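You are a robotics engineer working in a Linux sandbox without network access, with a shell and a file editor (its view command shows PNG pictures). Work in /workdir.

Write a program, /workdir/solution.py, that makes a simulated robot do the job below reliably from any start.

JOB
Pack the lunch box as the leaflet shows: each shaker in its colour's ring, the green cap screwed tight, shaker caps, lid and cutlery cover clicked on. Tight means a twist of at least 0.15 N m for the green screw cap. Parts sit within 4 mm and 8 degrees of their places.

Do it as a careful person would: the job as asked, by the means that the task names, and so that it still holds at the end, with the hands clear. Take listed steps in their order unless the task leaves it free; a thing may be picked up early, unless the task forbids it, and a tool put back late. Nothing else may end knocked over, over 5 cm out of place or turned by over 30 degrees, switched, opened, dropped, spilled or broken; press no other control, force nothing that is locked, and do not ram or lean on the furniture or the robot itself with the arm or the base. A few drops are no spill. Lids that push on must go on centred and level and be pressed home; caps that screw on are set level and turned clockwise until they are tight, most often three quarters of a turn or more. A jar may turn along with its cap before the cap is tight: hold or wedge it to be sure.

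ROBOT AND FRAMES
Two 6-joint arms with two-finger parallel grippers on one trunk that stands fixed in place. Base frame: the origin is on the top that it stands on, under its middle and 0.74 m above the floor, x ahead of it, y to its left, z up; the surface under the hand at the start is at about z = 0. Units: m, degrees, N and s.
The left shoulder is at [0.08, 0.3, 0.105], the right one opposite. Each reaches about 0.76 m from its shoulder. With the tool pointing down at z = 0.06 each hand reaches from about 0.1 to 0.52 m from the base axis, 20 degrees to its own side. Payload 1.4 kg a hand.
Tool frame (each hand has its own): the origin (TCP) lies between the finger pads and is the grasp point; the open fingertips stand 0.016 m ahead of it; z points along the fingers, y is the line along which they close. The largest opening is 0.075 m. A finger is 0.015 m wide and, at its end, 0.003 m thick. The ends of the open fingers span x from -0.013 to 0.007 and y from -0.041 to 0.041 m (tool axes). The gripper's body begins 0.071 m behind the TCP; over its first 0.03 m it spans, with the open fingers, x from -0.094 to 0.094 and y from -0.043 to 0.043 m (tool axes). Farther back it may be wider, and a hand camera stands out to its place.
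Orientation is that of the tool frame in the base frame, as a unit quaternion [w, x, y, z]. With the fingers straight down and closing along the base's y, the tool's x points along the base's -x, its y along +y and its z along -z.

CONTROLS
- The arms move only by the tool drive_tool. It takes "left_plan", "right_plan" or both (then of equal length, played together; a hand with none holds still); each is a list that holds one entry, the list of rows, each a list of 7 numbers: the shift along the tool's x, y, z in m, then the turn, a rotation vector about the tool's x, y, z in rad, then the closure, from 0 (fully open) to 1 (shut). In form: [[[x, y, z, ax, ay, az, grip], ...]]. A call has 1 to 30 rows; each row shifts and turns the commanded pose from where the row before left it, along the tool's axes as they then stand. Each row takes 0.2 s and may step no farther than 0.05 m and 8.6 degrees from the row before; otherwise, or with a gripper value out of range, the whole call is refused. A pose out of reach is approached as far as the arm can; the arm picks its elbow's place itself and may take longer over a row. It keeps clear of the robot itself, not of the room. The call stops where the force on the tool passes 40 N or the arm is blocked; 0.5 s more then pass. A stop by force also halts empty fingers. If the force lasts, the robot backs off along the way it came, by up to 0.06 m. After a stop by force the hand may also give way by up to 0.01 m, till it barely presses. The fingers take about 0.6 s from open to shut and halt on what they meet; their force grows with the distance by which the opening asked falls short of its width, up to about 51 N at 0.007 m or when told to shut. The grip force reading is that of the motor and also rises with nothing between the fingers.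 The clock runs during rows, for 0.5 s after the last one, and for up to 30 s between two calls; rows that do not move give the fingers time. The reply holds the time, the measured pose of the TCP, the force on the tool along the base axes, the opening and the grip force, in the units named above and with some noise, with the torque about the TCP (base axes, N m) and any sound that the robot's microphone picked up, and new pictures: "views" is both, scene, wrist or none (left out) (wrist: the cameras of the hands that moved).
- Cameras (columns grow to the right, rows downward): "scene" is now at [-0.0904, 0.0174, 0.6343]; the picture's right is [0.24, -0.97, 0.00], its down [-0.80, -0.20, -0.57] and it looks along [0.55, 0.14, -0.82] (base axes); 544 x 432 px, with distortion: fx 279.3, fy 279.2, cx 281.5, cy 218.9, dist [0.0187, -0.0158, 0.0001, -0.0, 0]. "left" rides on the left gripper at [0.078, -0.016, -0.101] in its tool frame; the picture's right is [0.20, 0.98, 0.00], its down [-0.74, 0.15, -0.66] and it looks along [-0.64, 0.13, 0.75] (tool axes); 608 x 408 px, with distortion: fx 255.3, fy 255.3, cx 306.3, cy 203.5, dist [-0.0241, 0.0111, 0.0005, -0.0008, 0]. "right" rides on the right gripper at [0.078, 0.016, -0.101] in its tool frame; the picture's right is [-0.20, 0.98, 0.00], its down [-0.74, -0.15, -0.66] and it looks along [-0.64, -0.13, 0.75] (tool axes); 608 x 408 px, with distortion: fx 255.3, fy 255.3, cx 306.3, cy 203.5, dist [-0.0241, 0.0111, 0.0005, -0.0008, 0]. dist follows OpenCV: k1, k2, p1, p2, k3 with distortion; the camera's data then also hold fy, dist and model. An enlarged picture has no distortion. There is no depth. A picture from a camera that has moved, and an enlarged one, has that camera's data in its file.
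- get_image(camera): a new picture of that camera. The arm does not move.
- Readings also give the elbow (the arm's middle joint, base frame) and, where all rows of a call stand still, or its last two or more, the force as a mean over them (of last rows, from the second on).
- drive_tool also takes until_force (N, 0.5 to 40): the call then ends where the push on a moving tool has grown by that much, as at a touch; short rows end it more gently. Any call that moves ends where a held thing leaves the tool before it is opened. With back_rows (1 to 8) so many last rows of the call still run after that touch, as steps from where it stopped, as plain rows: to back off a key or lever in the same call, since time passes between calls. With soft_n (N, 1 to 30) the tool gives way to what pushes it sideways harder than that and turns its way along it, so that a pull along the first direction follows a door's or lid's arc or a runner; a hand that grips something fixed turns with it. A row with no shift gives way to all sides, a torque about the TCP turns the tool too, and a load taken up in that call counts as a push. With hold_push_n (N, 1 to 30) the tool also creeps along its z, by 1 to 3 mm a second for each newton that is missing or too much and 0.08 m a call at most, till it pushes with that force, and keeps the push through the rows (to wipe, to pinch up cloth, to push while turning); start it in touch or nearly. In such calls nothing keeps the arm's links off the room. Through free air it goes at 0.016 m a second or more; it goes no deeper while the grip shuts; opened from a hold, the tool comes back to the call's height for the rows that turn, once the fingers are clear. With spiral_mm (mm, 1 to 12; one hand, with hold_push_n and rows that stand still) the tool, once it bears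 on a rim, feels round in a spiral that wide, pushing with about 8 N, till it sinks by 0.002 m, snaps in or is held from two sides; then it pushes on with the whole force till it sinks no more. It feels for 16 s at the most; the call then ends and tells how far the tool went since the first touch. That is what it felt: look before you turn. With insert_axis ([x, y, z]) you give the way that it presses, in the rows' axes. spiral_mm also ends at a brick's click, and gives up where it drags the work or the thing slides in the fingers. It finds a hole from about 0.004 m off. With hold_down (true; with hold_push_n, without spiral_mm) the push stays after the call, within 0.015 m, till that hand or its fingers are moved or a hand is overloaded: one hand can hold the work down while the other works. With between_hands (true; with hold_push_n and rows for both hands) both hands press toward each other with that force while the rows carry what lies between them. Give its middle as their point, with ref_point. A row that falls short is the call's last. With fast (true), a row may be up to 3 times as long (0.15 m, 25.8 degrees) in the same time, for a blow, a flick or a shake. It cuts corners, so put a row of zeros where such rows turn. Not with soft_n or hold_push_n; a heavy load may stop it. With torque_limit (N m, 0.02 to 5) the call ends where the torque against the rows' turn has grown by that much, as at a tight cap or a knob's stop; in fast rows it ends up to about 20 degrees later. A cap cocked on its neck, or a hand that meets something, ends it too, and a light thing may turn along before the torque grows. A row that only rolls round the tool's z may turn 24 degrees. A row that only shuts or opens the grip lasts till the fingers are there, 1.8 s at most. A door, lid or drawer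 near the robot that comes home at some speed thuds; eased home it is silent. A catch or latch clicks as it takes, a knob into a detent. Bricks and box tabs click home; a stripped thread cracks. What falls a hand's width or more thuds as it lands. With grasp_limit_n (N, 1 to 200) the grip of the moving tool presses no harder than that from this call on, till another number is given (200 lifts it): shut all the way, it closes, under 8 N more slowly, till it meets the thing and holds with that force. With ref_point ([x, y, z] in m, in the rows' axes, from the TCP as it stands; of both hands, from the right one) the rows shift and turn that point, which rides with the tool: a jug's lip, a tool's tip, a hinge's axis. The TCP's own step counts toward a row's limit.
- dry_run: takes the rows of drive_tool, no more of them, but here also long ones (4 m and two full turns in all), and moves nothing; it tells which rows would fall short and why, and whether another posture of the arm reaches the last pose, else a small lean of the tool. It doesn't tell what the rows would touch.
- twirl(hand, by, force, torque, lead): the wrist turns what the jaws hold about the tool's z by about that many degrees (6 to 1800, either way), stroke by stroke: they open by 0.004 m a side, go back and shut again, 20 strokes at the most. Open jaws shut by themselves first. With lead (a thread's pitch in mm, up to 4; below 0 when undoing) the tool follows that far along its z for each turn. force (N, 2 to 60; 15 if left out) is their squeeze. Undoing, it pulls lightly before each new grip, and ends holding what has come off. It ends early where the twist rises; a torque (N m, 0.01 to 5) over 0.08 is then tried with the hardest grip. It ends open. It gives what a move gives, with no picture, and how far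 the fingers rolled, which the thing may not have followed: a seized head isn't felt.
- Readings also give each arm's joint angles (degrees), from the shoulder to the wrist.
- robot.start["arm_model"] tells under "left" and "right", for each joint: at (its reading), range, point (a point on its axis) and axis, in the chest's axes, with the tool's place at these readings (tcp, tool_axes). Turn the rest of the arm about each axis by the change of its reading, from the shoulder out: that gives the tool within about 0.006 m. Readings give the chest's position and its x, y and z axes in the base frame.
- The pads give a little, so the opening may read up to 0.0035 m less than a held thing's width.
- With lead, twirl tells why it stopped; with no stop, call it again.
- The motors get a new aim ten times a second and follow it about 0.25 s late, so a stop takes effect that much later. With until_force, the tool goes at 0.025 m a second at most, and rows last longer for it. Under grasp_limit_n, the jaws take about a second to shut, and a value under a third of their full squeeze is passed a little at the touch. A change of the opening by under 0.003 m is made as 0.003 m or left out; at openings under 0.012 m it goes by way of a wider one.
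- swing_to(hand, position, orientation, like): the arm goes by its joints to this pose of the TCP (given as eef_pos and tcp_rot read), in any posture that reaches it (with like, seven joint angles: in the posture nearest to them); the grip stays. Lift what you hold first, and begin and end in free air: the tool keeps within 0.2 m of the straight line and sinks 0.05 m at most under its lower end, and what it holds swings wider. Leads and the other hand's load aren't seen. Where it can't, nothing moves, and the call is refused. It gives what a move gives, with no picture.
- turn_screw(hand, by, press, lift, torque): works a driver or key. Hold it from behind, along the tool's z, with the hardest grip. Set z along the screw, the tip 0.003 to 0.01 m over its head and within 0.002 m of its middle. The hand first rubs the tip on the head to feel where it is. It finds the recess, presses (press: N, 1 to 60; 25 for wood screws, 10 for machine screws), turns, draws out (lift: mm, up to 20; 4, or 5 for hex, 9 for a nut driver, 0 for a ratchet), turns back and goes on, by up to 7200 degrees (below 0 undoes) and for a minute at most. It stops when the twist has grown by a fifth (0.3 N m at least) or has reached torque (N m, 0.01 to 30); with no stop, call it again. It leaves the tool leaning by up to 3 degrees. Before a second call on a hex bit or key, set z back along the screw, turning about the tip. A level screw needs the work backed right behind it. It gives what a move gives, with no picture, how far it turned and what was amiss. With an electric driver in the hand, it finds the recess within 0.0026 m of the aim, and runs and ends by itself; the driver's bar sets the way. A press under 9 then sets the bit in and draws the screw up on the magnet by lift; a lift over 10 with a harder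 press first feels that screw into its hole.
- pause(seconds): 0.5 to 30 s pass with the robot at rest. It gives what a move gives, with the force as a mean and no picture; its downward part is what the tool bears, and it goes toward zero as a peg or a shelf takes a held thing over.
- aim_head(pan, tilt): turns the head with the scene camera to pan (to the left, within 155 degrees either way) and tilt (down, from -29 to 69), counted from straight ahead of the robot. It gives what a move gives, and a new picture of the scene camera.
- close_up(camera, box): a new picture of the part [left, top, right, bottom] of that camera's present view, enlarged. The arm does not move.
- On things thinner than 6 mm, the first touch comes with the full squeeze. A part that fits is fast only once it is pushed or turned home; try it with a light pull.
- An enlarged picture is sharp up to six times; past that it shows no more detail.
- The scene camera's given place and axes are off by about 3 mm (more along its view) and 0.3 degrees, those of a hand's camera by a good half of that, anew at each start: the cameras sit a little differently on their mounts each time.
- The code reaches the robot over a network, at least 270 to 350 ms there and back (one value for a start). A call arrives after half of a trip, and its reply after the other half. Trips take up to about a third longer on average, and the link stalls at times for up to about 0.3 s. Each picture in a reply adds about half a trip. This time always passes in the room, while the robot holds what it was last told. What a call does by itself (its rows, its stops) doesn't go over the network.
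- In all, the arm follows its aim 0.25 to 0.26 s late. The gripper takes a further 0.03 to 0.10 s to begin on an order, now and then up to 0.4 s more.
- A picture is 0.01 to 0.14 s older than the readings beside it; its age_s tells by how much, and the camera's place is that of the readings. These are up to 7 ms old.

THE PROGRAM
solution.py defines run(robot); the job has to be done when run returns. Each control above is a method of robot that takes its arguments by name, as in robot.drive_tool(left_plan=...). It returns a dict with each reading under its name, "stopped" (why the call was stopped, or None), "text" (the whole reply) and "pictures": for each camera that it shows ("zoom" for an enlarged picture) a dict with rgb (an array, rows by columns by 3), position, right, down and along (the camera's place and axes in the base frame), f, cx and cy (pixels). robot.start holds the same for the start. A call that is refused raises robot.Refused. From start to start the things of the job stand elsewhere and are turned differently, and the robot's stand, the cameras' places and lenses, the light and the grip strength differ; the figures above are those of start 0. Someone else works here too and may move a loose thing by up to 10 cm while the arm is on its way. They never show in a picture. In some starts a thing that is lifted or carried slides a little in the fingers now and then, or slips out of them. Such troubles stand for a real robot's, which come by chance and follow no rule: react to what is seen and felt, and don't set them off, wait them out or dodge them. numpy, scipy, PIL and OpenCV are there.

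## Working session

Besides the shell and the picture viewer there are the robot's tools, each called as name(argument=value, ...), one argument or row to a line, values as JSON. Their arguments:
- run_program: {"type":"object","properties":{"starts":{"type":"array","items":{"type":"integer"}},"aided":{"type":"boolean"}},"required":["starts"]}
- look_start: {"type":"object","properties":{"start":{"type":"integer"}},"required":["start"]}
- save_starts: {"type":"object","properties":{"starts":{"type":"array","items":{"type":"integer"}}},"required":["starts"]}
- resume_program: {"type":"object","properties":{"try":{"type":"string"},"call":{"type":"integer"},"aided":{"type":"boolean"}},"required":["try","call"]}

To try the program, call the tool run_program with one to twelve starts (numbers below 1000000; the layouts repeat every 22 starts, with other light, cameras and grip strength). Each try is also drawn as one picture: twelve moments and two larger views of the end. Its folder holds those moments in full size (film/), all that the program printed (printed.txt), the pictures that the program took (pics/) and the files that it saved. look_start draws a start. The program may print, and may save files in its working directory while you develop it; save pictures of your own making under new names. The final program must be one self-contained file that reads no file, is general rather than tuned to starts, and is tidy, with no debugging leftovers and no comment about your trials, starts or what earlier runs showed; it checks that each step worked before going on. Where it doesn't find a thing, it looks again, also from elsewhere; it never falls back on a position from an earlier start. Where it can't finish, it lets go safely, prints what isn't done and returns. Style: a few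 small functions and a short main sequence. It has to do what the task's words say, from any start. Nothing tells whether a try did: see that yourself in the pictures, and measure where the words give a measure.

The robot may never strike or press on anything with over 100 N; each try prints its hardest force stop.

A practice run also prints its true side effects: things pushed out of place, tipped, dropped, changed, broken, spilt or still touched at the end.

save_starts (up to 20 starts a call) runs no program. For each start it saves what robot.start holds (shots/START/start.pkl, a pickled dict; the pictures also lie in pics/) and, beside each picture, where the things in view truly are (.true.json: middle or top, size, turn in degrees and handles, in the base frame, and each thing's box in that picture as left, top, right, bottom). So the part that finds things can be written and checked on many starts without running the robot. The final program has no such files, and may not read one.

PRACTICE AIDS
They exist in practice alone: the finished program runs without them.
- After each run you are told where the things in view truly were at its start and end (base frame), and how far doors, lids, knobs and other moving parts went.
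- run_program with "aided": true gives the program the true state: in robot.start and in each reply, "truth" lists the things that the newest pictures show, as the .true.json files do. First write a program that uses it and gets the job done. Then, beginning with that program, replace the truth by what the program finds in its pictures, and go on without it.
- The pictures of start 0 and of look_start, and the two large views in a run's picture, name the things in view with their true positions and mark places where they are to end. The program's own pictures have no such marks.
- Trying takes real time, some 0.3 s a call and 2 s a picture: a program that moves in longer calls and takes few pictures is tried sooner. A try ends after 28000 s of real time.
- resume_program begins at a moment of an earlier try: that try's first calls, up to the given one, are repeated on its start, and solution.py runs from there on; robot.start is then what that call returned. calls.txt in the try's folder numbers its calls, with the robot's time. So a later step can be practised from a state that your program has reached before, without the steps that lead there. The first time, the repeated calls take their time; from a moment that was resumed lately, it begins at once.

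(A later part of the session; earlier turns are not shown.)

```bash
cd /workdir; ls; wc -l src/*; cat src/k_plan.py
```

```text
dev
pics
runs
shots
solution.py
src
start0
tmp
    66 src/a_geometry.py
   118 src/b_solids.py
   115 src/c_parts.py
   203 src/d_fit.py
    99 src/e_kin.py
    75 src/f_search.py
   209 src/g_arm.py
   171 src/h_scene.py
   116 src/i_route.py
   112 src/j_calibrate.py
   126 src/k_plan.py
   568 src/l_moves.py
   127 src/m_job.py
  2105 total
# ---------------------------------------------------------------- choosing how to hold things

# `grasp` is the tool's pose in the thing's frame. It leans by `tilt` along the jaws and by `sway` across them.
Hold = namedtuple('Hold', 'arm grasp width gape tilt sway')
STROKE = 30


def holds(scene, part, tilts=(0, 12, -12, 24, -24, 35, -35, 45, -45, -55), sways=None):
    """The ways to hold a part, each with its cost. A ball takes any lean, anything else is set askew by a sway."""
    (low, high), ball = part.kind.pads, part.kind is TOMATO
    for tilt, sway in product(tilts, sways or ((0, 13, -13) if ball else (0,))):
        axes = turn(y=-tilt) @ DOWN
        x, _, z = carried(axes, PAD).T
        middle = x[z - z.min() < high - low].mean()
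        if part.fallen:  # The fingertips have to stay above the table.
            middle = max(middle, x.max() + 2 - part.kind.half) if tilt > 0 else min(middle, x.min() - 2 + part.kind.half)
        pad = pose((0, 0, (low + high) / 2), (sway, 0, 0)) @ shift(-middle, 0, (low - high) / 2 - z.min())
        for (angle, along, across, width), arm in product(part.kind.holds, scene.arms):
            cost = (tilt / 15) ** 2 + (sway / (15 if ball else 7)) ** 2 + 5 * part.failures.count((arm.hand, tilt))
            gape = width + 5 + (0 if ball else abs(sway) / 2)
            yield cost, Hold(arm, turn(z=angle) @ shift(along, across) @ pad @ axes, width, gape, tilt, sway)


def headroom(scene, part, at):
    """How far a part has to rise from a pose to be clear over all that is near."""
    near = [other for other in scene.parts.values() if other is not part and other.known and other.kind is not LEAFLET
            and apart(other.pose, at) < other.kind.radius + part.kind.radius + 20]
    return max([other.pose[2, 3] + other.kind.height + 10 - at[2, 3] for other in near] + [part.kind.height - part.kind.pads[0] + 18, 30])


def way_in(kind):
    """The poses, from its target, that a part goes through. A divider dips its near end in and pushes the box along by
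    it, which leaves room for the far end."""
    return [shift(-kind.half - out, 0, up) @ turn(y=-np.degrees(dip / kind.half)) @ shift(kind.half)
            for out, up, dip in ((-6, 43.4, 12), (3.5, 29, 12), (8, 28, 1), (3, 6, 0)) if kind.thin]


def strain(part, hold, joints):
    """The cost of pressing a part on in a posture. The robot stops where the command leads the tool by about 140 mm,
    or where the command meets its guard."""
    hand, aim = hold.arm.hand, joints + hold.arm.lead(joints, 30)
    give = norm((tool_at(hand, aim) - tool_at(hand, joints))[:3, 3])
    return np.clip(give - 100, 0, 50) ** 2 / 60 + np.clip(5 - crowding(aim, hold.width), 0, 30) + (not part.kind.period) * (hold.tilt / 11) ** 2


def stance(scene, part, at, hold):
    """Of the tool poses for a hold on a part at a pose, the best: its cost and the pose."""
    rise = headroom(scene, part, at)
    pressed = part.kind in (BLACK_CAP, WHITE_CAP, GREEN_CAP, LID, COVER) and at[2, 3] > 25
    extras = [turn(z=-STROKE), turn(z=STROKE)] if part.kind is GREEN_CAP and pressed else way_in(part.kind)[:2]
    options = []
    for spin in np.arange(0, 360, part.kind.period or 15):
        tool = at @ turn(z=spin) @ hold.grasp
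        if ease(scene, hold.arm, tool, hold.gape) > 1:
            tools = [shift(z=up) @ tool for up in (0, 8, 20, rise)] + [at @ turn(z=spin) @ extra @ hold.grasp for extra in extras]
            spare = min(ease(scene, hold.arm, each, hold.gape) for each in (tool, *tools[3:]))
            if spare > 1:
                joints = hold.arm.solve(tool)
                options.append((max(2 - spare / 5, 0) ** 2 + (joints[5] / 150) ** 2 + (pressed and strain(part, hold, joints)), tools))
    if not options:
        return np.inf, None
    costs, tools = (np.array(column) for column in zip(*options))
    gaps = room(scene, np.concatenate(tools), *hand_points(hold.arm.hand, hold.gape), part).reshape(len(tools), -1).min(1)
    costs += np.maximum(8 - gaps, 0) ** 2 / 6 + np.maximum(1.5 - gaps, 0) ** 2 * 5
    return costs.min(), tools[costs.argmin(), 0]


def rated(scene, part, at, options):
    """Pairs of cost and hold, with the cost of a stance at a pose added; the best first."""
    options = [(cost + stance(scene, part, at, hold)[0], hold) for cost, hold in options]
    return sorted((option for option in options if option[0] < 100), key=lambda option: option[0])


def free_spots(scene, part):
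    """The poses on the table where a part would lie well clear of all others."""
    spots = np.array([pose((x, y, 0), (0, 0, angle)) for x in range(100, 520, 20) for y in range(-460, 720, 20)
                      for angle in np.arange(0, part.kind.period or 1, 30)])
    outline = part.kind.hem[:len(part.kind.hem) // 2]
    spots = spots[[scene.beyond(carried(spot, outline)).max() < 20 for spot in spots]]
    points = np.concatenate([outline * (share, share, 0) + (0, 0, 17) for share in (1, 0.65, 0.25)])
    gaps = [room(scene, batch, points, np.full(len(points), 16), part) for batch in np.array_split(spots, len(spots) // 100)]
    return spots[np.concatenate(gaps) > 0]


def stretch(arm, points, least, most):
    """How far some points lie nearer to an arm or farther from it than is handy."""
    distance = norm(points[..., :2] - foot(arm.hand)[:2], axis=-1)
    return np.maximum(least - distance, 0) + np.maximum(distance - most, 0)


def turn_round(scene, part):
    """A hold from above on a fallen part, and a spot to lay it on with its top toward that arm, which can then stand it up."""
    spots = free_spots(scene, part)
    for _, hold in rated(scene, part, part.pose, holds(scene, part, (60, -70, 75, 90, -90, 105, -110, 125, -125)))[:3]:
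        awkward = stretch(hold.arm, spots[:, :3, 3], 370, 430) + 0.1 * norm(spots[:, :2, 3] - part.pose[:2, 3], axis=1)
        for spot, veer in product(spots[np.argsort(awkward)[:40:4]], (0, 40, -40, 80, -80)):
            spot = spot @ turn(z=heading(foot(hold.arm.hand) - spot[:3, 3]) + veer) @ part.kind.toppled
            if stance(scene, part, spot, hold)[0] < 8 and rated(scene, part, spot, holds(scene, part, (45, -45))):
                return hold, spot
    raise Trouble(f'no hand can get at the {part.name}')


def plan(scene, part, target):
    """How to take a part to a target: the hold, and the spot where it first has to be put down for another, if any."""
    takes, gives = (rated(scene, part, at, holds(scene, part)) for at in (part.steady, target))
    if not gives:
        raise Trouble(f'no hand can get at the place of the {part.name}')
    best = [(cost, hold, None) for cost, hold in rated(scene, part, target, takes)[:1]] or [(np.inf, None, None)]
    if part.fallen and (not takes or takes[0][0] > 40):
        return turn_round(scene, part)
    if not takes and not part.kind.thin and part.kind is not COVER:
        takes = rated(scene, part, part.steady, holds(scene, part, sways=(14, -14, 26, -26)))
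    if not takes:
        return None, None
    if best[0][0] > takes[0][0] + gives[0][0] + 8 and not part.kind.thin:
        spots = free_spots(scene, part)
        awkward = sum(stretch(each[0][1].arm, spots[:, :3, 3], 250, 370) for each in (takes, gives))
        for spot in spots[np.argsort(awkward + 0.05 * norm(spots[:, :2, 3] - target[:2, 3], axis=1))[:60:4]]:
            first, second = (rated(scene, part, spot, each[:4]) for each in (takes, gives))
            if first and second:
                best.append((first[0][0] + second[0][0] + 8, first[0][1], spot))
    cost, hold, spot = min(best, key=lambda option: option[0])
    note('plan', part.name, round(cost, 1), hold and (hold.arm.hand, hold.tilt + hold.sway / 100), None if spot is None else twist(spot)[[0, 1, 5]].round(), round(takes[0][0], 1), round(gives[0][0], 1))
    if hold is None:
        raise Trouble(f'there is no way to bring the {part.name} to its place')
    return hold, spot
```

```bash
cd /workdir; cat src/m_job.py; cat dev/harness.py; cat dev/wrapper.py
```

```text
# ---------------------------------------------------------------- the job

# What goes where, in the leaflet's order: the part, its base, its pose on the base, and how it is made fast.
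Step = namedtuple('Step', 'part base offset finish')
STEPS = [
    Step('long divider', 'box', shift(z=FLOOR), seat),
    Step('short divider', 'box', pose((0, 0, FLOOR), (0, 0, 90)), seat),
    Step('frittata 1', 'box', shift(-81.5, -ROW, FLOOR), rest),
    Step('frittata 2', 'box', shift(-30.5, -ROW, FLOOR), rest),
    Step('ice pack', 'box', shift(-55.75, ROW, FLOOR), rest),
    *(Step(f'tomato {k + 1}', 'box', shift(x, -ROW, FLOOR), rest) for k, x in enumerate(SEATS_X)),
    Step('pepper shaker', 'box', shift(PEPPER_X, ROW, FLOOR), seat),
    Step('salt shaker', 'box', shift(SALT_X, ROW, FLOOR), seat),
    Step('pot', 'box', shift(POT_X, ROW, FLOOR), seat),
    Step('black cap', 'pepper shaker', shift(z=36), click),
    Step('white cap', 'salt shaker', shift(z=36), click),
    Step('green cap', 'pot', shift(z=34), screw),
    Step('lid', 'box', shift(z=34), click),
    Step('spoon', 'lid', shift(0, 13.3, 25), rest),
    Step('fork', 'lid', shift(0, -13.3, 25), rest),
    Step('cover', 'lid', shift(z=32.5), click),
]


def get_ready(scene):
    """Finds the things, and measures the arms' errors on them."""
    survey(scene, scene.parts.values(), [PARKED])
    scene.stake_out()
    scene['box'].period = 180
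    for arm in scene.arms:
        calibrate(scene, arm)
    with suppress(Trouble):
        seek(scene, scene.loose())


def inspect(scene, base):
    """Looks from the head whether what lies loose in a base is still in its place, and closer where it seems not to be."""
    for arm in scene.arms:
        stow(scene, arm, PARKED)
    view, = head_view(scene, heading(base.pose[:, 3] - HEAD), lambda whole: [whole.crop(base.hem)])
    before, base.doubt = base.pose, 5
    moved = locate(scene, base, view) > 15
    doubtful = [step for step in STEPS if step.base == base.name and step.finish is rest and measure(scene, step, [view])[1]]
    base.put(base.pose if moved else before)
    base.doubt = 7 if moved else 2
    for step in doubtful:
        verify(scene, step)


def bring(scene, step):
    """Gets a part into a hand that can take it to its place, by way of the table if it needs another hold."""
    part, base = scene[step.part], scene[step.base]
    for _ in range(5):
        hold, spot = plan(scene, part, base.pose @ step.offset)
        if hold is None or part.kind is COVER and part.failures and stretch(hold.arm, part.pose[:, 3], 0, 480):
            draw_near(scene, part)
            continue
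        if part.kind in (LID, COVER) and spot is None:  # In the hand it will hide most of its base.
            locate(scene, base, look_at(scene, hold.arm, base, poise(scene, part, base.pose @ step.offset, hold)[1]))
        fetch(scene, part, hold)
        if spot is None:
            return
        set_down(scene, part, spot)
    raise Trouble(f'the {part.name} needs too many holds')


def pack(scene, step):
    """Takes one part to its place."""
    part, base = scene[step.part], scene[step.base]
    if part.carrier not in scene.arms:
        if part.kind in (LID, COVER):
            inspect(scene, base)
        elif base.kind is BOX:
            make_room(scene, np.array([each.offset[:3, 3] for each in STEPS if each.base == 'box' and each.part not in scene.done]))
        bring(scene, step)
    insert(scene, part, step)
    let_go(scene, part, base)
    part.put(part.like(base.pose @ step.offset), base)
    scene.done.add(part.name)
    if part.kind is LID:
        part.put(base.pose @ step.offset)
        base.put(base.pose, part)
    elif step.finish in (rest, seat):
        part.lookout = inv(base.pose) @ part.hold.arm.tool(part.hold.arm.goal)
        verify(scene, step)


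def work(scene):
    """Does the steps in their order, each again after trouble, till all are done or one has failed too often."""
    troubles = []
    while (step := next((step for step in STEPS if step.part not in scene.done), None)) and troubles.count(step.part) < 10:
        note('---', step.part, '#', scene.robot.n)
        for arm in scene.arms:
            arm.aim = None
        try:
            free_hands(scene, scene[step.part].kind.thin and troubles.count(step.part) % 4 < 3 and scene[step.part])
            seek(scene, [scene[step.base].root, scene[step.part]])
            pack(scene, step)
            scene.robot.mark(scene, step)
        except Exception as trouble:
            note(*[] if isinstance(trouble, Trouble) else [__import__('traceback').format_exc()])
            print('Trouble:', trouble)
            troubles.append(step.part)


def finish(scene):
    """Empties the hands, takes them clear, and tells what is left."""
    for _ in range(3):
        try:
            free_hands(scene)
            for arm in scene.arms:
                stow(scene, arm)
            break
        except Exception as trouble:
            print('Trouble:', trouble)
    left = [step.part for step in STEPS if step.part not in scene.done]
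    print('Not done: ' + ', '.join(left) if left else 'The lunch box is packed.')


def run(robot):
    scene = Scene(robot)
    try:
        get_ready(scene)
        work(scene)
    except Exception as trouble:
        print('Trouble:', trouble)
    finish(scene)
"""Development wrapper: logs calls, saves fit overlays, pickles the scene at checkpoints."""
import sys,traceback,types
sys.path.insert(0,'/workdir/dev')
import lib
from lib import *
G=lib.__dict__
LOG=open('log.txt','w',buffering=1)
def log(*a): print(*a,file=LOG)
KNOWN={'time','chest position','chest axes','head pan, tilt',''}
class Rec:
    def __init__(s,robot): s.r=robot; s.Refused=robot.Refused; s.start=robot.start; s.n=0; s.truth={}; s.log=[]; s.t=0; s.kept=[]; s.lags=[]; s.see(robot.start)
    scene=None; cap=1800
    def keep(s,view,part,fit,guess=None):
        v=copy(view); v.__dict__={k:x for k,x in v.__dict__.items() if k not in('smooth','tint','screens')}; v._likeness={}
        s.kept.append(dict(n=s.n,view=v,name=part.name,guess=fit.guess if guess is None else guess,hold=part.hold[1:],pose=fit.pose,tool=part.carrier.pose,hand=part.carrier.hand,parts={n:p.pose for n,p in s.scene.parts.items() if p.known},truth=dict(s.fresh)))
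    def mark(s,scene,step):
        log('  TRUE',inbox(s,scene[step.part])); save(scene,step.part)
    def see(s,r):
        seen={}
        for t in r.get('truth') or []: seen.setdefault(t['name'],[]).append(t)
        s.truth.update(seen); s.fresh=seen
    def __getattr__(s,n):
        if n.startswith('__'): raise AttributeError(n)
        def f(**k):
            s.n+=1
            if s.n>s.cap: raise KeyboardInterrupt('cap')
            r=getattr(s.r,n)(**k); s.see(r); s.last=r; s.t=r.get('time',s.t)
            s.log.append((s.n,n,{a:b for a,b in k.items()},{a:b for a,b in r.items() if a not in('pictures',)}))
            if n=='drive_tool' and s.scene:
                for a in s.scene.arms:
                    if a.hand+'_plan' in k: s.lags.append((s.n,a.hand,a.joints.copy(),joints_for(a.hand,reading(r,a.hand)),a.aim.copy(),a.goal.copy(),a.sense.copy(),0,a.push,len(k[a.hand+'_plan'][0])))
            if r.get('stopped'): log('#%d STOP'%s.n,r['stopped'])
            t=r.get('text','')
            for l in t.split('\n'):
                if l.split(':')[0] not in KNOWN and not l.startswith(('stops so far','stopped in','left_','right_','left joints','right joints')) and n in('drive_tool','swing_to'): log('#%d'%s.n,l[:200])
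            return r
        return f
TRUE={'box':'lunch box','lid':'lunch box lid','cover':'cutlery cover','frittata':'frittata square','tomato':'orange tomato','pot':'dressing pot','green cap':'green screw cap','white cap':'white shaker cap','black cap':'black shaker cap','spoon':'travel spoon','fork':'travel fork'}
def true_of(R,part):
    n=part.name.rstrip(' 123'); T=[truth_pose(t) for t in R.truth.get(TRUE.get(n,n),[])]
    return min(T,key=lambda t:norm(t[:3,3]-part.pose[:3,3])) if T and part.known else None
def err(R,part,at=None):
    t=true_of(R,part); at=part.pose if at is None else at
    if t is None: return None
    return np.r_[at[:3,3]-t[:3,3],wrapped(heading(at[:,0])-heading(t[:,0]),part.kind.period) if part.kind.period else 0].round(1)
def save(scene,name):
    ix={id(a):a.hand for a in scene.arms}; ix.update({id(p):p.name for p in scene.parts.values()})
    d=dict(n=scene.robot.n,origin=getattr(scene,'origin',os.getcwd()),arms=[{k:v for k,v in a.__dict__.items() if k not in('robot','frame')} for a in scene.arms],
      parts={n:dict({k:v for k,v in p.__dict__.items() if k not in('kind','carrier','hold')},carrier=ix.get(id(p.carrier))) for n,p in scene.parts.items()},
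      scene={k:v for k,v in scene.__dict__.items() if k not in('robot','arms','parts')})
    pickle.dump(d,open('ck_%s.pkl'%name.replace(' ','_'),'wb')); log('== checkpoint',name,'call',scene.robot.n,'t',scene.robot.t,'cpu %.0f'%time.process_time())
def load(R,f):
    d=pickle.load(open(f,'rb')); scene=Scene.__new__(Scene); scene.robot=R; scene.arms=[]; scene.__dict__.update(d.get('scene',{})); scene.origin=d.get('origin',os.path.dirname(f))
    for a in d['arms']:
        arm=Arm.__new__(Arm); arm.__dict__.update(push=0,refused=[],heard=''); arm.__dict__.update(a); arm.robot=R; scene.arms.append(arm)
        if 'frame' not in a: arm.frame=View(R.r.get_image(camera=arm.hand)['pictures'][arm.hand] if hasattr(R,'r') else load_pic('/workdir/start0/pics/000_%s.png'%arm.hand))
        else: arm.frame=a['frame']
    scene.parts={n:Part(n,G['THINGS'][n]) for n in d['parts']}
    ix={a.hand:a for a in scene.arms}; ix.update(scene.parts)
    for n,p in d['parts'].items(): scene.parts[n].__dict__.update(p,carrier=ix.get(p['carrier']))
    if R is not None: R.n=d['n']; R.scene=scene
    return scene
def main(fn):
    def run(robot):
        R=Rec(robot); G['print']=G['note']=log
        try: fn(R)
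        except BaseException: traceback.print_exc(file=LOG); print(traceback.format_exc()[-600:])
        pickle.dump(R.log,open('log.pkl','wb')); pickle.dump(R.lags,open('lags.pkl','wb')); pickle.dump([dict(k,view=k['view'].__dict__) for k in R.kept],open('kept.pkl','wb')); import resource; print('calls',R.n,'t',R.t,'cpu %.0f'%time.process_time(),'MB',resource.getrusage(0).ru_maxrss//1000)
    return run
# ---- overlays of every fit made through refit
_refit=G['refit']; os.makedirs('fits',exist_ok=True)
def refit(scene,part,view,*a,**k):
    f=_refit(scene,part,view,*a,**k)
    if scene.robot is not None and getattr(f,'outlines',None):
        im=cv2.resize(view.rgb,None,fx=2,fy=2,interpolation=cv2.INTER_CUBIC); o=f.outlines[0]; P=view.pixels(carried(f.pose,o.points))*2+.5
        for p,c in zip(P,o.coloured): cv2.circle(im,(int(p[0]*16),int(p[1]*16)),14,(255,0,255) if c else (255,255,0),-1,cv2.LINE_AA,4)
        lo=np.maximum(P.min(0)-60,0).astype(int); hi=(P.max(0)+60).astype(int)
        refit.n+=1; cv2.imwrite('fits/%03d_%d_%s.jpg'%(scene.robot.n,refit.n%10,part.name.replace(' ','_')),im[lo[1]:hi[1],lo[0]:hi[0],::-1])
    return f
refit.n=0; G['refit']=refit
def inbox(R,part,base='lunch box'):
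    n=part.name.rstrip(' 123'); T=R.truth.get(TRUE.get(n,n),[]); b=R.truth.get(base)
    if not T or not b or not part.known: return None
    t=min(T,key=lambda t:norm(truth_pose(t)[:3,3]-part.pose[:3,3]))
    return '%s tilt %s top %.0f%s'%(twist(inv(truth_pose(b[0]))@truth_pose(t))[[0,1,2,5]].round(1),t['tilt'],1000*t['foot_top_z'][1],'' if t['name'] in R.fresh and base in R.fresh else ' stale')
def survey_errors(R,scene):
    E={n:err(R,p) if p.known else 'MISSING' for n,p in scene.parts.items() if p.kind.holds}
    G_=[e for e in E.values() if isinstance(e,np.ndarray)]
    if not G_: return [n for n,e in E.items() if isinstance(e,str)]
    m=np.median(G_,0)*(1,1,0,0)
    return m[:2],{n:e if isinstance(e,str) else (e-m).round() for n,e in E.items() if isinstance(e,str) or e is not None and abs(e-m).max()>4}
import sys; sys.path.insert(0,'/workdir/dev')
from harness import *
@main
def run(R):
    scene=R.scene=Scene(R)
    get_ready(scene); save(scene,'calibrated')
    R.aim_head(pan=heading(scene['box'].pose[:,3]-HEAD)*.6,tilt=55)
    log('survey',survey_errors(R,scene))
    work(scene); finish(scene)
```

```bash
cd /workdir; sed -n 1,300p src/l_moves.py
```

```text
# ---------------------------------------------------------------- keeping track of things

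def refit(scene, part, view, loose, span, pivot=None):
    """Fits a part to a picture; the box together with its dividers."""
    riders = [other for other in scene.parts.values() if other.carrier is part and other.kind.thin]
    solids = part.kind.solids + [Solid('white', carried(rider.offset, rider.kind.solids[0].points)) for rider in riders]
    return Fit([view], solids, part.pose, loose, span, scene.bodies(part, *riders), pivot, 1500 if part.kind.radius > 70 else 500)


def freedom(part, sideways):
    """How far a part that lies by itself may be from where it is thought to be."""
    if part.fallen:
        return 4, sideways, sideways, 8, 2, 0
    height = 10 if part.adrift else 2.5 if part.kind.soft else 1.2
    tilt = 0 if part.kind is TOMATO else 4 if part.adrift or part.kind is FRITTATA else 0.3 if part.kind.period else 0
    return sideways, sideways, height, tilt, tilt, 3 if part.kind.period else 0


def locate(scene, part, view):
    """Finds a part in a picture, where it was or else round about, and first what it rides on. Gives how far it was off."""
    expected, root, last = part.pose, part.root, part.root.pose
    fit = refit(scene, root, view, freedom(root, 2 * root.doubt), max(2 + 2 * root.doubt, 10 if root.kind in (BOX, LID) else 6))
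    if fit.score < 0.7:  # In an unusual posture the arm misjudges its height.
        wide = refit(scene, root, view, np.maximum(freedom(root, 7), (0, 0, 6, 0, 0, 0)), 12)
        note('  wide', root.name, round(fit.score, 2), round(wide.score, 2), twist(inv(root.pose) @ wide.pose).round(1))
        fit = wide if wide.score > fit.score + 0.12 else fit
    if fit.score < (0.85 if root.adrift else 0.65) and (at := pick_out(scene, root, [view], 0, root.pose[:2, 3], 140)) is not None:
        note('  search', root.name, round(fit.score, 2), fit.count, twist(inv(root.pose) @ at).round(1))
        root.put(at)
        fit = max(fit, refit(scene, root, view, freedom(root, 3), 4), key=lambda each: each.score)
    if fit.score < (0.48 if apart(fit.pose, last) < 8 else 0.62) or fit.count < 25:
        note('  lost', root.name, round(fit.score, 2), fit.count)
        root.put(last)
        root.ghosts.append(last)
        root.lose()
        raise Trouble(f'the {root.name} is not where it was')
    root.put(fit.pose)
    root.doubt = 1.5
    note('  locate', root.name, round(fit.score, 2), fit.count, twist(inv(expected) @ part.pose).round(1))
    if part is not root:
        part.put(refit(scene, part, view, (0.5, 0.5, 0.3, 0, 0, 0), 2).pose, part.carrier)
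    return norm((part.pose - expected)[:3, 3])


def keep_up(scene, view):
    """Follows the loose things in a picture that someone has moved."""
    for part in scene.loose():
        if part.known and not part.kind.thin and in_sight(view, part, 300):
            fit = refit(scene, part, view, freedom(part, 2 * part.doubt), 2 + 2 * part.doubt)
            if fit.score < 0.35 and fit.count > 25 and (at := pick_out(scene, part, [view], SURE, part.pose[:2, 3], 120)) is not None:
                note('  moved', part.name, round(fit.score, 2), twist(inv(part.pose) @ at).round(1))
                part.put(at)
                part.doubt = 3


def check_hold(scene, part):
    """Finds how a part lies in the fingers. Gives whether the picture bears that out."""
    arm, kind = part.carrier, part.kind
    view = arm.look(part.hem if kind.radius < 70 else None)
    tilts = (1, 2, 1) if kind.height > 20 or kind.period else (0, 0, 0)
    loose = (2.5, 0.8, 0, 0, 0, 0) if kind is TOMATO else (2.5, 0.8, 2.5, *tilts)
    fit = refit(scene, part, view, loose, 5, arm.pose)
    if fit.score < 0.7:
        wide = refit(scene, part, view, np.multiply(loose, (3, 1, 3, 1, 4, 1)), 12, arm.pose)
        fit = wide if wide.score > max(fit.score + 0.2, 0.65) else fit
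    if not kind.period and not kind.soft and norm(fit.pose[:3, 3] - view.eye) < norm(part.pose[:3, 3] - view.eye) - 1:
        fit = refit(scene, part, view, (2.5, 0.8, 0.3, *tilts), 5, arm.pose @ turn(y=-38))  # Nothing slides toward the camera.
    scene.robot.keep(view, part, fit)
    note('  in hand', part.name, round(fit.score, 2), fit.count, twist(inv(arm.pose) @ fit.pose @ inv(part.offset)).round(1))
    if fit.score > 0.45:
        part.put(fit.pose, arm)
    return fit.score > 0.45 or kind is TOMATO


def slid(part):
    """How far along a held part the fingers are from where its hold has them."""
    return inv(part.offset)[0, 3] - part.hold.grasp[0, 3]


def sight_along(scene, part):
    """Finds a held divider by its top edge and near end. Gives whether its line is as it was, as it isn't after a slide."""
    arm, before, fits = part.carrier, part.pose, []
    corner = np.array([-part.kind.half, 0, part.kind.height])
    view = arm.look(carried(before, corner + [(x, 0, z) for x in (-12, 45) for z in (0, -36)]))
    for along in (0, 14, -14, 28, 42):
        if not fits or fits[-1].score < 0.8:
            part.put(before @ shift(x=along), arm)
            for loose, span in (((0, 1, 0, 0.3, 0, 0.5), 4), ((6, 0, 0, 0, 0, 0), 12), ((1, 0.5, 0, 0.3, 0, 0.5), 3)):
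                fit = refit(scene, part, view, loose, span, before @ shift(*part.hold.grasp[:3, 3]))
                part.put(fit.pose, arm)
            fits.append(fit)
    fit = max(fits, key=lambda each: each.score)
    part.put(fit.pose if fit.score > 0.6 else before, arm)
    along, aside, _ = carried(inv(before) @ fit.pose, corner) - corner
    scene.robot.keep(view, part, fit, before)
    note('  along', part.name, round(fit.score, 2), fit.count, round(along, 2), round(aside, 2), twist(inv(before) @ fit.pose).round(1), [round(each.score, 2) for each in fits])
    return fit.score > 0.6 and abs(aside) < 0.5 and abs(slid(part)) < 12


def blur(scene, arm, part, tool):
    """How loosely a picture taken with the tool at this pose would pin a part down."""
    view, held = copy(arm.frame), held_by(scene, arm)
    view.pose = tool @ arm.mount
    view.screens = hand_bodies(tool, arm.opening) + ([(held.kind.solids, tool @ held.offset)] if held else [])
    outline = Outline(view, part.kind.solids[:1], part.pose, most=150)
    if outline.coloured.sum() < 15:
        return np.inf
    slope = outline.misses(part.pose)[1][outline.coloured]
    doubt = np.diag(inv(slope.T @ slope * min(20 / len(slope), 0.5) + np.diag([0.1, 0.1, 1, 5, 5, 1])))
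    return np.sqrt(doubt[0] + doubt[1] + doubt[5] * np.radians(part.kind.radius) ** 2 * bool(part.kind.period))


def look_at(scene, arm, part, above, onward=SINK):
    """A picture of a part from a pose over it, or from the best pose near by if that one shows it badly."""
    best, middle = (blur(scene, arm, part, above) if ease(scene, arm, above, arm.gape) > 0 else np.inf, above), level(above)
    note('  blur', part.name, round(best[0], 2))
    if best[0] > (1 if part.kind.thin else 1.7):
        attitudes = [inv(middle) @ above] + [turn(x=180)] * (not held_by(scene, arm))
        tools = [middle @ turn(z=spin) @ shift(*aside) @ attitude for attitude in attitudes for spin in (0, 40, -40, 80, -80)
                 for aside in product((0, -50, 60, 150), (0, 70, -70, 150, -150), (15, 70))]
        gaps = room(scene, tools, *outfit(scene, arm), held_by(scene, arm))
        options = [(blur(scene, arm, part, tool) + norm(twist(inv(above) @ tool)) / 500, tool)
                   for tool, gap in zip(tools, gaps) if gap > 10 and ease(scene, arm, tool, arm.gape) > 3]
        best = min([best, *options], key=lambda option: option[0])
        note('  side view', round(best[0], 2), twist(inv(middle) @ best[1] @ inv(above) @ middle).round())
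    travel(scene, arm, best[1], onward=onward)
    view = arm.look()
    keep_up(scene, view)
    return view


def seek(scene, parts):
    """Finds those of some parts that are missing: from the head, with the arms in two postures, then from the hands.
    A find that isn't clear counts only when there is no better one."""
    def missing():
        return [part for part in parts if not part.known]

    views = survey(scene, missing(), [PARKED, TUCKED]) if missing() else []
    for arm in scene.arms:
        for tool in viewpoints(scene, arm, [part for part in scene.parts.values() if part.known], 10) if missing() else ():
            if missing():
                with suppress(Trouble):
                    travel(scene, arm, tool)
                views.append(arm.look())
                find(scene, parts, views[-1:], SURE, views[-1].eye[:2], 400)
    find(scene, parts, views, -0.1)
    if missing():
        raise Trouble('not found: ' + ', '.join(part.name for part in missing()))


# ---------------------------------------------------------------- picking up and putting down

def poise(scene, part, at, hold):
    """The tool's pose for a hold on a part at a pose, and the pose clear above that."""
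    cost, tool = stance(scene, part, at, hold)
    if cost > 130:
        raise Trouble(f'the {hold.arm.hand} hand cannot get there with the {part.name}')
    return tool, shift(z=headroom(scene, part, at)) @ tool


def widest(scene, part, hold, tool):
    """The opening that leaves the fingers most play between a part and what is round it."""
    def play(opening):
        gap = room(scene, [tool, shift(z=12) @ tool], *hand_points(hold.arm.hand, opening), part).min()
        return min(gap + 2.5, (opening - hold.width) / 2) + 0.03 * opening

    return max(np.minimum(hold.gape + np.arange(0, 13, 2), WIDEST), key=play)


def approach(scene, part, hold):
    """Brings the open hand over a part, following it if it has been moved. Gives the tool's pose for the grip."""
    arm, off = hold.arm, np.inf
    for _ in range(6):
        tool, above = poise(scene, part, part.steady, hold)
        if off > 15:
            arm.closure = 1 - min(hold.gape + 25, WIDEST) / WIDEST
            off = locate(scene, part, look_at(scene, arm, part, above))
            continue
        arm.closure = 1 - widest(scene, part, hold, tool) / WIDEST
        travel(scene, arm, above, 1.5)
        if part.kind.thin or blur(scene, arm, part, arm.pose) > 3:
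            return tool
        before = part.steady
        off = locate(scene, part, arm.look(part.hem if part.kind.radius < 70 else None))
        if off < 3:
            return part.steady @ inv(before) @ tool
    raise Trouble(f'the {part.name} does not keep its place')


def has(hold):
    """Whether the fingers feel something that fits a hold."""
    return hold.arm.clench > 0.7 and hold.arm.opening > max(hold.width - 4.5, 1.2)


def attach(scene, part, hold, tool):
    """Counts a part as held, by fingers that were to close at the pose `tool`."""
    miss = inv(hold.arm.pose) @ tool
    part.carrier, part.offset, part.hold, part.adrift = hold.arm, shift(miss[0, 3], 0, miss[2, 3]) @ inv(hold.grasp), hold, False
    if part.kind.thin:
        sight_along(scene, part)


def clasp(part, hold):
    """Shuts the fingers on a part. On a soft one they are sent no farther than its width, as a step begun in touch would
    bruise it. They pass that width by more or less, so they open and try again till they feel enough."""
    if not part.kind.soft:
        return hold.arm.grip(0, part.kind.force)
    for count in range(13):
        hold.arm.grip(hold.width - 0.7 * max(count - 8, 0), part.kind.force)
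        note('  clasp', count, round(hold.arm.opening, 1), hold.arm.clench)
        if hold.arm.clench > max((part.kind is FRITTATA) * (3 - 0.2 * count), 1.5):
            return
        hold.arm.grip(hold.gape + (3, 1, 0)[count % 3], part.kind.force)


def take(scene, part, hold):
    """Takes hold of a part where it lies."""
    arm = hold.arm
    part.failures.append((arm.hand, hold.tilt))
    tool = approach(scene, part, hold)
    down = arm.settle(tool, part.kind.soft) < 4.5
    if down:
        arm.relax()
        clasp(part, hold)
    note('  grasp', part.name, twist(inv(tool) @ arm.pose).round(1), 'opening', round(arm.opening, 1), hold.width, arm.clench)
    if not down or not has(hold) or arm.opening > hold.width + (4 if part.kind is FRITTATA else 2.5) + abs(hold.sway) / 2:
        arm.relax()
        arm.grip(max(hold.gape + 4, arm.opening))
        arm.slide(shift(z=headroom(scene, part, part.pose)) @ tool)
        raise Trouble(f'the fingers missed the {part.name}')
    part.failures.pop()
    part.origin = part.pose if part.fallen else level(part.pose)
    attach(scene, part, hold, tool)


def fetch(scene, part, hold):
    """Picks a part up and lifts it clear."""
    take(scene, part, hold)
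    hold.arm.slide(shift(z=headroom(scene, part, part.pose)) @ hold.arm.tool(hold.arm.goal))
    if not has(hold):
        raise Trouble(f'the {part.name} has slipped out')


def let_go(scene, part, carrier=None):
    """Opens the fingers a little and draws them up."""
    arm = part.carrier
    arm.relax()
    part.put(part.pose, carrier)
    arm.grip(part.hold.gape, part.kind.force)
    arm.slide(shift(z=headroom(scene, part, part.pose)) @ arm.tool(arm.goal))


def set_down(scene, part, spot):
    """Puts a held part down."""
    arm = part.carrier
    tool, above = poise(scene, part, spot, part.hold)
    travel(scene, arm, above, 0.8 if part.kind.thin else np.inf)
    if not part.hold.sway and not part.kind.thin:
        check_hold(scene, part)
    tool = tool @ inv(part.hold.grasp) @ inv(part.offset)
    arm.settle(tool, part.kind.soft)
    let_go(scene, part)
    part.put(spot if part.fallen else level(part.pose, spot[2, 3]))
    part.doubt = 3


def regrip(scene, part):
    """Stands a divider that has slid in the fingers on the table, which sets it level, and takes it anew."""
    arm, hold = part.carrier, part.hold
    spots = sorted(free_spots(scene, part), key=lambda spot: stretch(arm, spot[:3, 3], 250, 370) + 0.1 * apart(spot, part.pose))
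    if not spots:
        raise Trouble(f'there is no room to take the {part.name} anew')
    tool, above = poise(scene, part, min(spots[:40], key=lambda spot: stance(scene, part, spot, hold)[0]), hold)
    note('  regrip', twist(tool @ inv(hold.grasp)).round())
    arm.slide(shift(z=35) @ arm.tool(arm.goal))
    down = tool @ inv(hold.grasp) @ shift(x=slid(part)) @ hold.grasp
    travel(scene, arm, shift(z=85) @ down)
    arm.slide(shift(z=-3) @ down, 4)
    arm.relax()
    arm.grip(13)
    arm.settle(tool)
    arm.grip(0, part.kind.force)
    if not has(hold):
        raise Trouble(f'the {part.name} has fallen over')
    attach(scene, part, hold, tool)
    arm.slide(above)


def free_hands(scene, but=None):
    """After trouble: puts back what a hand still holds, and gives up as lost what it doesn't hold any more."""
    for arm in scene.arms:
        if part := held_by(scene, arm):
            arm.relax()
            if not has(part.hold):
                part.lose(0)
                arm.grip(WIDEST)
            elif part is not but:
                set_down(scene, part, part.origin)
```

```bash
cd /workdir; sed -n 300,568p src/l_moves.py
```

```text
def draw_near(scene, part):
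    """Draws a part that no hand can take toward the nearer arm, with the shut fingertips pressing on a corner of its top."""
    arm = min(scene.arms, key=lambda each: norm(part.pose[:3, 3] - foot(each.hand)))
    top, options = part.kind.solids[0].points.max(0), []
    for corner in carried(part.pose, [np.maximum(top - (14, 12, 0), 0) * (i, j, 1) for i in (-1, 1) for j in (-1, 1)]):
        outward = heading(corner - foot(arm.hand))
        for tilt, roll, veer, far in product((25, 35, 45, 52, 58), (0, 90, -90), (0, 20, -20, 40, -40), (110, 75, 45)):
            tool = pose(corner, (0, 0, outward)) @ turn(y=-tilt) @ DOWN @ pose((0, 0, -16), (0, 0, roll))
            pull = turn(z=outward + veer) @ shift(x=-far) @ turn(z=-outward - veer)
            tools = [shift(z=35) @ tool, shift(z=-4) @ tool, pull @ tool]
            if min(ease(scene, arm, each, 0) for each in tools) > 2:
                gap = min(room(scene, tools, *hand_points(arm.hand, 0), part).min(),
                          room(scene, [pull @ part.pose @ shift(z=3)], part.kind.hem * (1, 1, 0), np.full(len(part.kind.hem), 2), part)[0])
                tried = sum(norm(twist(inv(old) @ tools[0])) < 20 for old in part.pulls)
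                options += [(tilt / 10 + abs(veer) / 20 - far / 15 + 2 * max(8 - gap, 0) + 3 * tried, tools[0], pull)] * bool(gap > 1)
    if not options or part.kind.thin or part.kind.height > part.kind.radius:
        part.ghosts += [part.pose] if part.doubt > 5 else []
        part.lose()
        raise Trouble(f'no hand can get at the {part.name}')
    _, above, pull = min(options, key=lambda option: option[0])
    before = level(part.pose)
    note('draw', _, arm.solve(above).round(), above[:3, 3].round(), pull[:2, 3].round())
    if locate(scene, part, look_at(scene, arm, part, above)) < 15:
        above = level(part.pose) @ inv(before) @ above
        arm.grip(0, 50)
        travel(scene, arm, above, 3)
        arm.slide(shift(z=-35) @ above, 4)
        arm.press(6)
        arm.slide(pull @ arm.tool(arm.goal), 6)
        arm.relax()
        arm.slide(shift(z=40) @ arm.tool(arm.goal))
        part.put(pull @ part.pose)
        part.failures.clear()
        part.pulls.append(above)
        locate(scene, part, look_at(scene, arm, part, arm.tool(arm.goal)))


def shove_plan(scene, cost):
    """A hold on the box and a pose to slide it to by that hold, where it costs clearly less than now; or None."""
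    box = scene['box']
    inside = [part for part in scene.parts.values() if part.root is box]
    start, takes = level(box.pose, 0), rated(scene, box, level(box.pose, 0), holds(scene, box))
    moves = np.array(list(product(range(-108, 109, 12), range(-108, 109, 12), range(-100, 101, 10))))
    moves = moves[norm(moves[:, :2], axis=1) < 115]
    costs = cost(np.array([start @ pose((x, y, 0), (0, 0, angle)) for x, y, angle in moves])) + 0.1 * norm(moves, axis=1)
    rim = np.concatenate([np.c_[BOX.solids[0].rim(80)[0], np.full(80, z)] for z in (5, 16)])
    least = min(room(scene, [start], rim, np.zeros(len(rim)), *inside)[0], 8) - 1
    for x, y, angle in moves[np.argsort(costs)[:(costs < 0.7 * cost(start[None])[0]).sum()]]:
        way = np.array([start @ pose((share * x, share * y, 0), (0, 0, share * angle)) for share in np.linspace(1, 0, 9)])
        if all(room(scene, part, rim, np.zeros(len(rim)), *inside).min() > gap for part, gap in ((way[:1], 12), (way, least))):
            for _, hold in takes[:8]:
                tools = way @ hold.grasp
                if min(ease(scene, hold.arm, tool, hold.gape) for tool in [shift(z=35) @ tools[0], *tools]) > 2 and \
                        room(scene, tools, *hand_points(hold.arm.hand, hold.gape), *inside).min() > 5:
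                    return hold, way[0]


def make_room(scene, places):
    """Slides the box by its wall, if places in it lie too near an arm's foot or too far from both."""
    box = scene['box']

    def awkward(poses):
        points = places @ poses[:, :3, :3].transpose(0, 2, 1) + poses[:, None, :3, 3]
        return np.min([stretch(arm, points, 190, 400) for arm in scene.arms], 0).max(1)

    if awkward(box.pose[None])[0] > 28 and (found := shove_plan(scene, awkward)):
        (hold, end), start = found, box.pose
        note('room', twist(inv(start) @ end).round(), awkward(np.array([start, end])).round(), hold.arm.hand, hold.tilt)
        take(scene, box, hold)
        try:
            if apart(box.pose, start) < 10:
                way = twist(inv(level(box.pose)) @ level(end, box.pose[2, 3] + 0.5))
                hold.arm.follow([hold.arm.solve(level(box.pose) @ pose(share * way[:3], share * way[3:]) @ inv(box.offset))
                                 for share in np.linspace(0, 1, 40)[1:]])
        finally:
            let_go(scene, box)
        box.put(level(box.pose, 0))
        box.doubt = 3


# ---------------------------------------------------------------- fitting parts

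UNGUIDED = (FRITTATA, ICE_PACK)  # No ring, seat or groove leads these to their places.


def slant(part, target):
    """The direction in which a part goes in at first."""
    return target[:3, :3] @ (-6.6 * part.kind.thin, 0, -10)


def aim_at(scene, part, step):
    """Carries a part over its place and measures both. Gives the part's target, turned as suits the hand."""
    arm, base = part.carrier, scene[step.base]
    for _ in range(4):
        tool, above = poise(scene, part, base.pose @ step.offset, part.hold)
        offset = inv(base.pose) @ tool @ inv(part.hold.grasp)
        view = look_at(scene, arm, base.root, above, slant(part, base.pose @ offset))
        if not has(part.hold) or not part.kind.thin and not check_hold(scene, part):
            raise Trouble(f'the {part.name} has slipped in the fingers')
        before = base.pose
        off = locate(scene, base, view)
        if part.kind in (LID, COVER) and off < 5:
            base.put(before)
        if off < 15:
            if not part.kind.thin or sight_along(scene, part):
                return base.pose @ offset
            regrip(scene, part)
    raise Trouble(f'the {part.name} cannot be lined up with the {base.name}')


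def proud(part, target):
    """How high a held part stands above its target."""
    return part.pose[2, 3] - target[2, 3]


def rest(scene, part, target):
    """Whether a part is down, or the fingertips are if they stand out beneath it."""
    return proud(part, target) + min(carried(inv(part.offset), PAD)[:, 2].min(), 0) < 4.5


def seat(scene, part, target):
    """Presses a part into its slots or its ring. On the ring's rim it feels for the way in."""
    arm = part.carrier
    if proud(part, target) > 4 and not part.kind.thin:
        arm.feel()
        note('  felt', twist(inv(target) @ part.pose).round(1))
        check_hold(scene, part)
    for force in (6, 12):
        if proud(part, target) > 1:
            arm.press(force)
    return proud(part, target) < 4 and lean(part.pose) < 8


def push_home(part, target):
    """Presses a part harder and harder, unless it stands on a rim. Gives whether it has snapped."""
    arm = part.carrier
    with suppress(Trouble):
        for force in (8, 14, 20, 26, 31, 36, 42):
            if arm.snapped or not -12 < proud(part, target) < (12 if force == 8 else 4.5):
                break
            arm.press(force)
            note('  press', force, twist(inv(target) @ part.pose).round(1), arm.load)
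    return arm.snapped


def click(scene, part, target):
    """Presses a part on till it snaps. If it doesn't, the hand feels for the way in and presses again."""
    if not push_home(part, target):
        part.carrier.relax()
        if proud(part, target) < 12:
            part.carrier.feel()
            note('  felt', twist(inv(target) @ part.pose).round(1))
    return push_home(part, target)


def stroke(part, target, grasp, force):
    """Turns a held cap once under a push, and takes a new grip for the next turn. Gives the torque that it took."""
    arm, torque = part.carrier, 0
    with suppress(Trouble):
        arm.press(force)
        arm.slide(target @ turn(z=-STROKE) @ grasp, 4)
        torque = arm.torque
        note('  turn', force, arm.torque, round(twist(arm.pose @ inv(arm.tool(arm.goal)))[5], 2), twist(inv(target) @ part.pose).round(1), arm.robot.last[arm.hand + '_contact_force'])
    return torque


def screw(scene, part, target):
    """Screws a cap on in short strokes, pressing so that its pot stays put, till the wrist feels that it is tight."""
    arm, torques = part.carrier, [0, 0]
    arm.press(5)
    if proud(part, target) > 8:
        return False
    grasp = shift(z=1.5) @ inv(level(part.pose)) @ arm.pose
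    for count in range(18):
        torques.append(stroke(part, target, grasp, 26 if torques[-1] > 0.12 or count > 11 else 14))
        if min(torques[-2:]) > 0.13 and torques[-1] > 0.28 or min(torques[-4:]) > 0.16:
            return True
        arm.relax()
        arm.grip(part.hold.width + 7)
        arm.slide(target @ turn(z=STROKE) @ grasp, 8)
        arm.grip(0, part.kind.force)
    return False


def lower(part, tools):
    """Takes the tool that holds a part through some poses and toward the last. Gives whether it wasn't held up on the way."""
    arm = part.carrier
    for tool in tools[:-1]:
        arm.slide(tool, 3)
        note('    at', twist(inv(tool) @ arm.pose).round(1))
        if arm.pose[2, 3] > tool[2, 3] + 9:
            return False
    arm.settle(tools[-1], part.kind.soft)
    return True


def astray(scene, step):
    """How far a picture shows a part that is down but still held to lie beside its place, if nothing guides it there."""
    part, base = scene[step.part], scene[step.base]
    if part.kind in UNGUIDED:
        view = part.carrier.look()
        box = refit(scene, base, view, freedom(base, 2), 9)
        place = box.pose @ step.offset
        fit = Fit([view], part.kind.solids, shift(z=0.3 - proud(part, place)) @ part.pose, (2, 2, 0.6, 1.5, 1.5, 2), 6, scene.bodies(part))
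        note('  astray', round(box.score, 2), round(fit.score, 2), twist(inv(place) @ fit.pose)[:3].round(1), twist(inv(base.pose) @ box.pose).round(1))
        if min(box.score, fit.score) > 0.6:
            return (fit.pose - place)[:2, 3]
    return np.zeros(2)


def insert(scene, part, step):
    """Lowers a held part into its place and makes it fast. Tries again where it catches on a rim or lands beside it."""
    arm, trim = part.carrier, np.zeros(2)
    for attempt, nudge in enumerate((0, 0, 1.4, -1.4)):
        target = shift(*trim) @ aim_at(scene, part, step) @ shift(y=nudge * part.kind.thin)
        tools = [target @ offset @ inv(part.offset) for offset in (*way_in(part.kind), shift())]
        above = shift(z=max(target[2, 3] + headroom(scene, part, target) - (tools[0] @ part.offset)[2, 3], 0)) @ tools[0]
        travel(scene, arm, above, 0.8, slant(part, target))
        arm.snapped = False
        if lower(part, tools) and step.finish(scene, part, target):
            note('  down', twist(inv(target) @ part.pose).round(1), twist(inv(scene[step.base].pose @ step.offset) @ part.pose)[:3].round(1))
            off = astray(scene, step)
            if norm(off) < (2.1, 2.6, np.inf, np.inf)[attempt]:
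                return
            trim = 0.8 * (trim + (part.pose - target)[:2, 3] - off)
        note('  caught', twist(inv(target) @ part.pose).round(1))
        arm.relax()
        arm.slide(above)
        scene[step.base].root.doubt = 4
        if part.kind.thin:
            regrip(scene, part)
    part.failures.append((arm.hand, part.hold.tilt))
    raise Trouble(f'the {part.name} does not go into its place')


def measure(scene, step, views):
    """Where the clearest of some pictures shows a part that has been put in, and whether that is off its place."""
    part, base = scene[step.part], scene[step.base]
    tilt = 0 if part.kind is TOMATO else 2
    at, score = part.pose, None
    for view in views:
        guess = at if score and score > 0.6 else part.pose
        fit = Fit([view], part.kind.solids, guess, (2.5, 2.5, 1, tilt, tilt, 4 if part.kind.period else 0), 8, scene.bodies(part))
        if fit.count >= 25 and (score is None or fit.score > score - 0.05):
            at, score = fit.pose, fit.score
    place = part.like(base.pose @ step.offset)
    at = shift(z=max(place[2, 3] - at[2, 3], 0)) @ at
    off = twist(inv(place) @ at)
    note('  verify', part.name, score and round(score, 2), fit.count, off.round(1), twist(inv(base.pose @ step.offset) @ at)[:2].round(1))
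    far, askew = (3.1, 6.5) if part.kind in UNGUIDED else (4.6, 8)
    return at, score is not None and (score < 0.35 or norm(off[:2]) > far or off[2] > 3.8 or norm(off[3:]) > askew)


def verify(scene, step):
    """Looks at a part with the hand that put it in, and counts it as loose again if it isn't in its place."""
    part, base = scene[step.part], scene[step.base]
    view = look_at(scene, part.hold.arm, part, base.pose @ part.lookout)
    locate(scene, base, view)
    at, amiss = measure(scene, step, [view])
    if amiss:
        at, amiss = measure(scene, step, [view, part.hold.arm.look(part.hem)])
    if amiss:
        scene.done.discard(part.name)
        part.put(at)
        part.adrift, part.doubt = proud(part, base.pose @ step.offset) > 2.5 or lean(at) > 3, 4
        raise Trouble(f'the {part.name} does not sit right')
    if step.finish is rest:
        part.put(level(at, (base.pose @ step.offset)[2, 3]), base)
```

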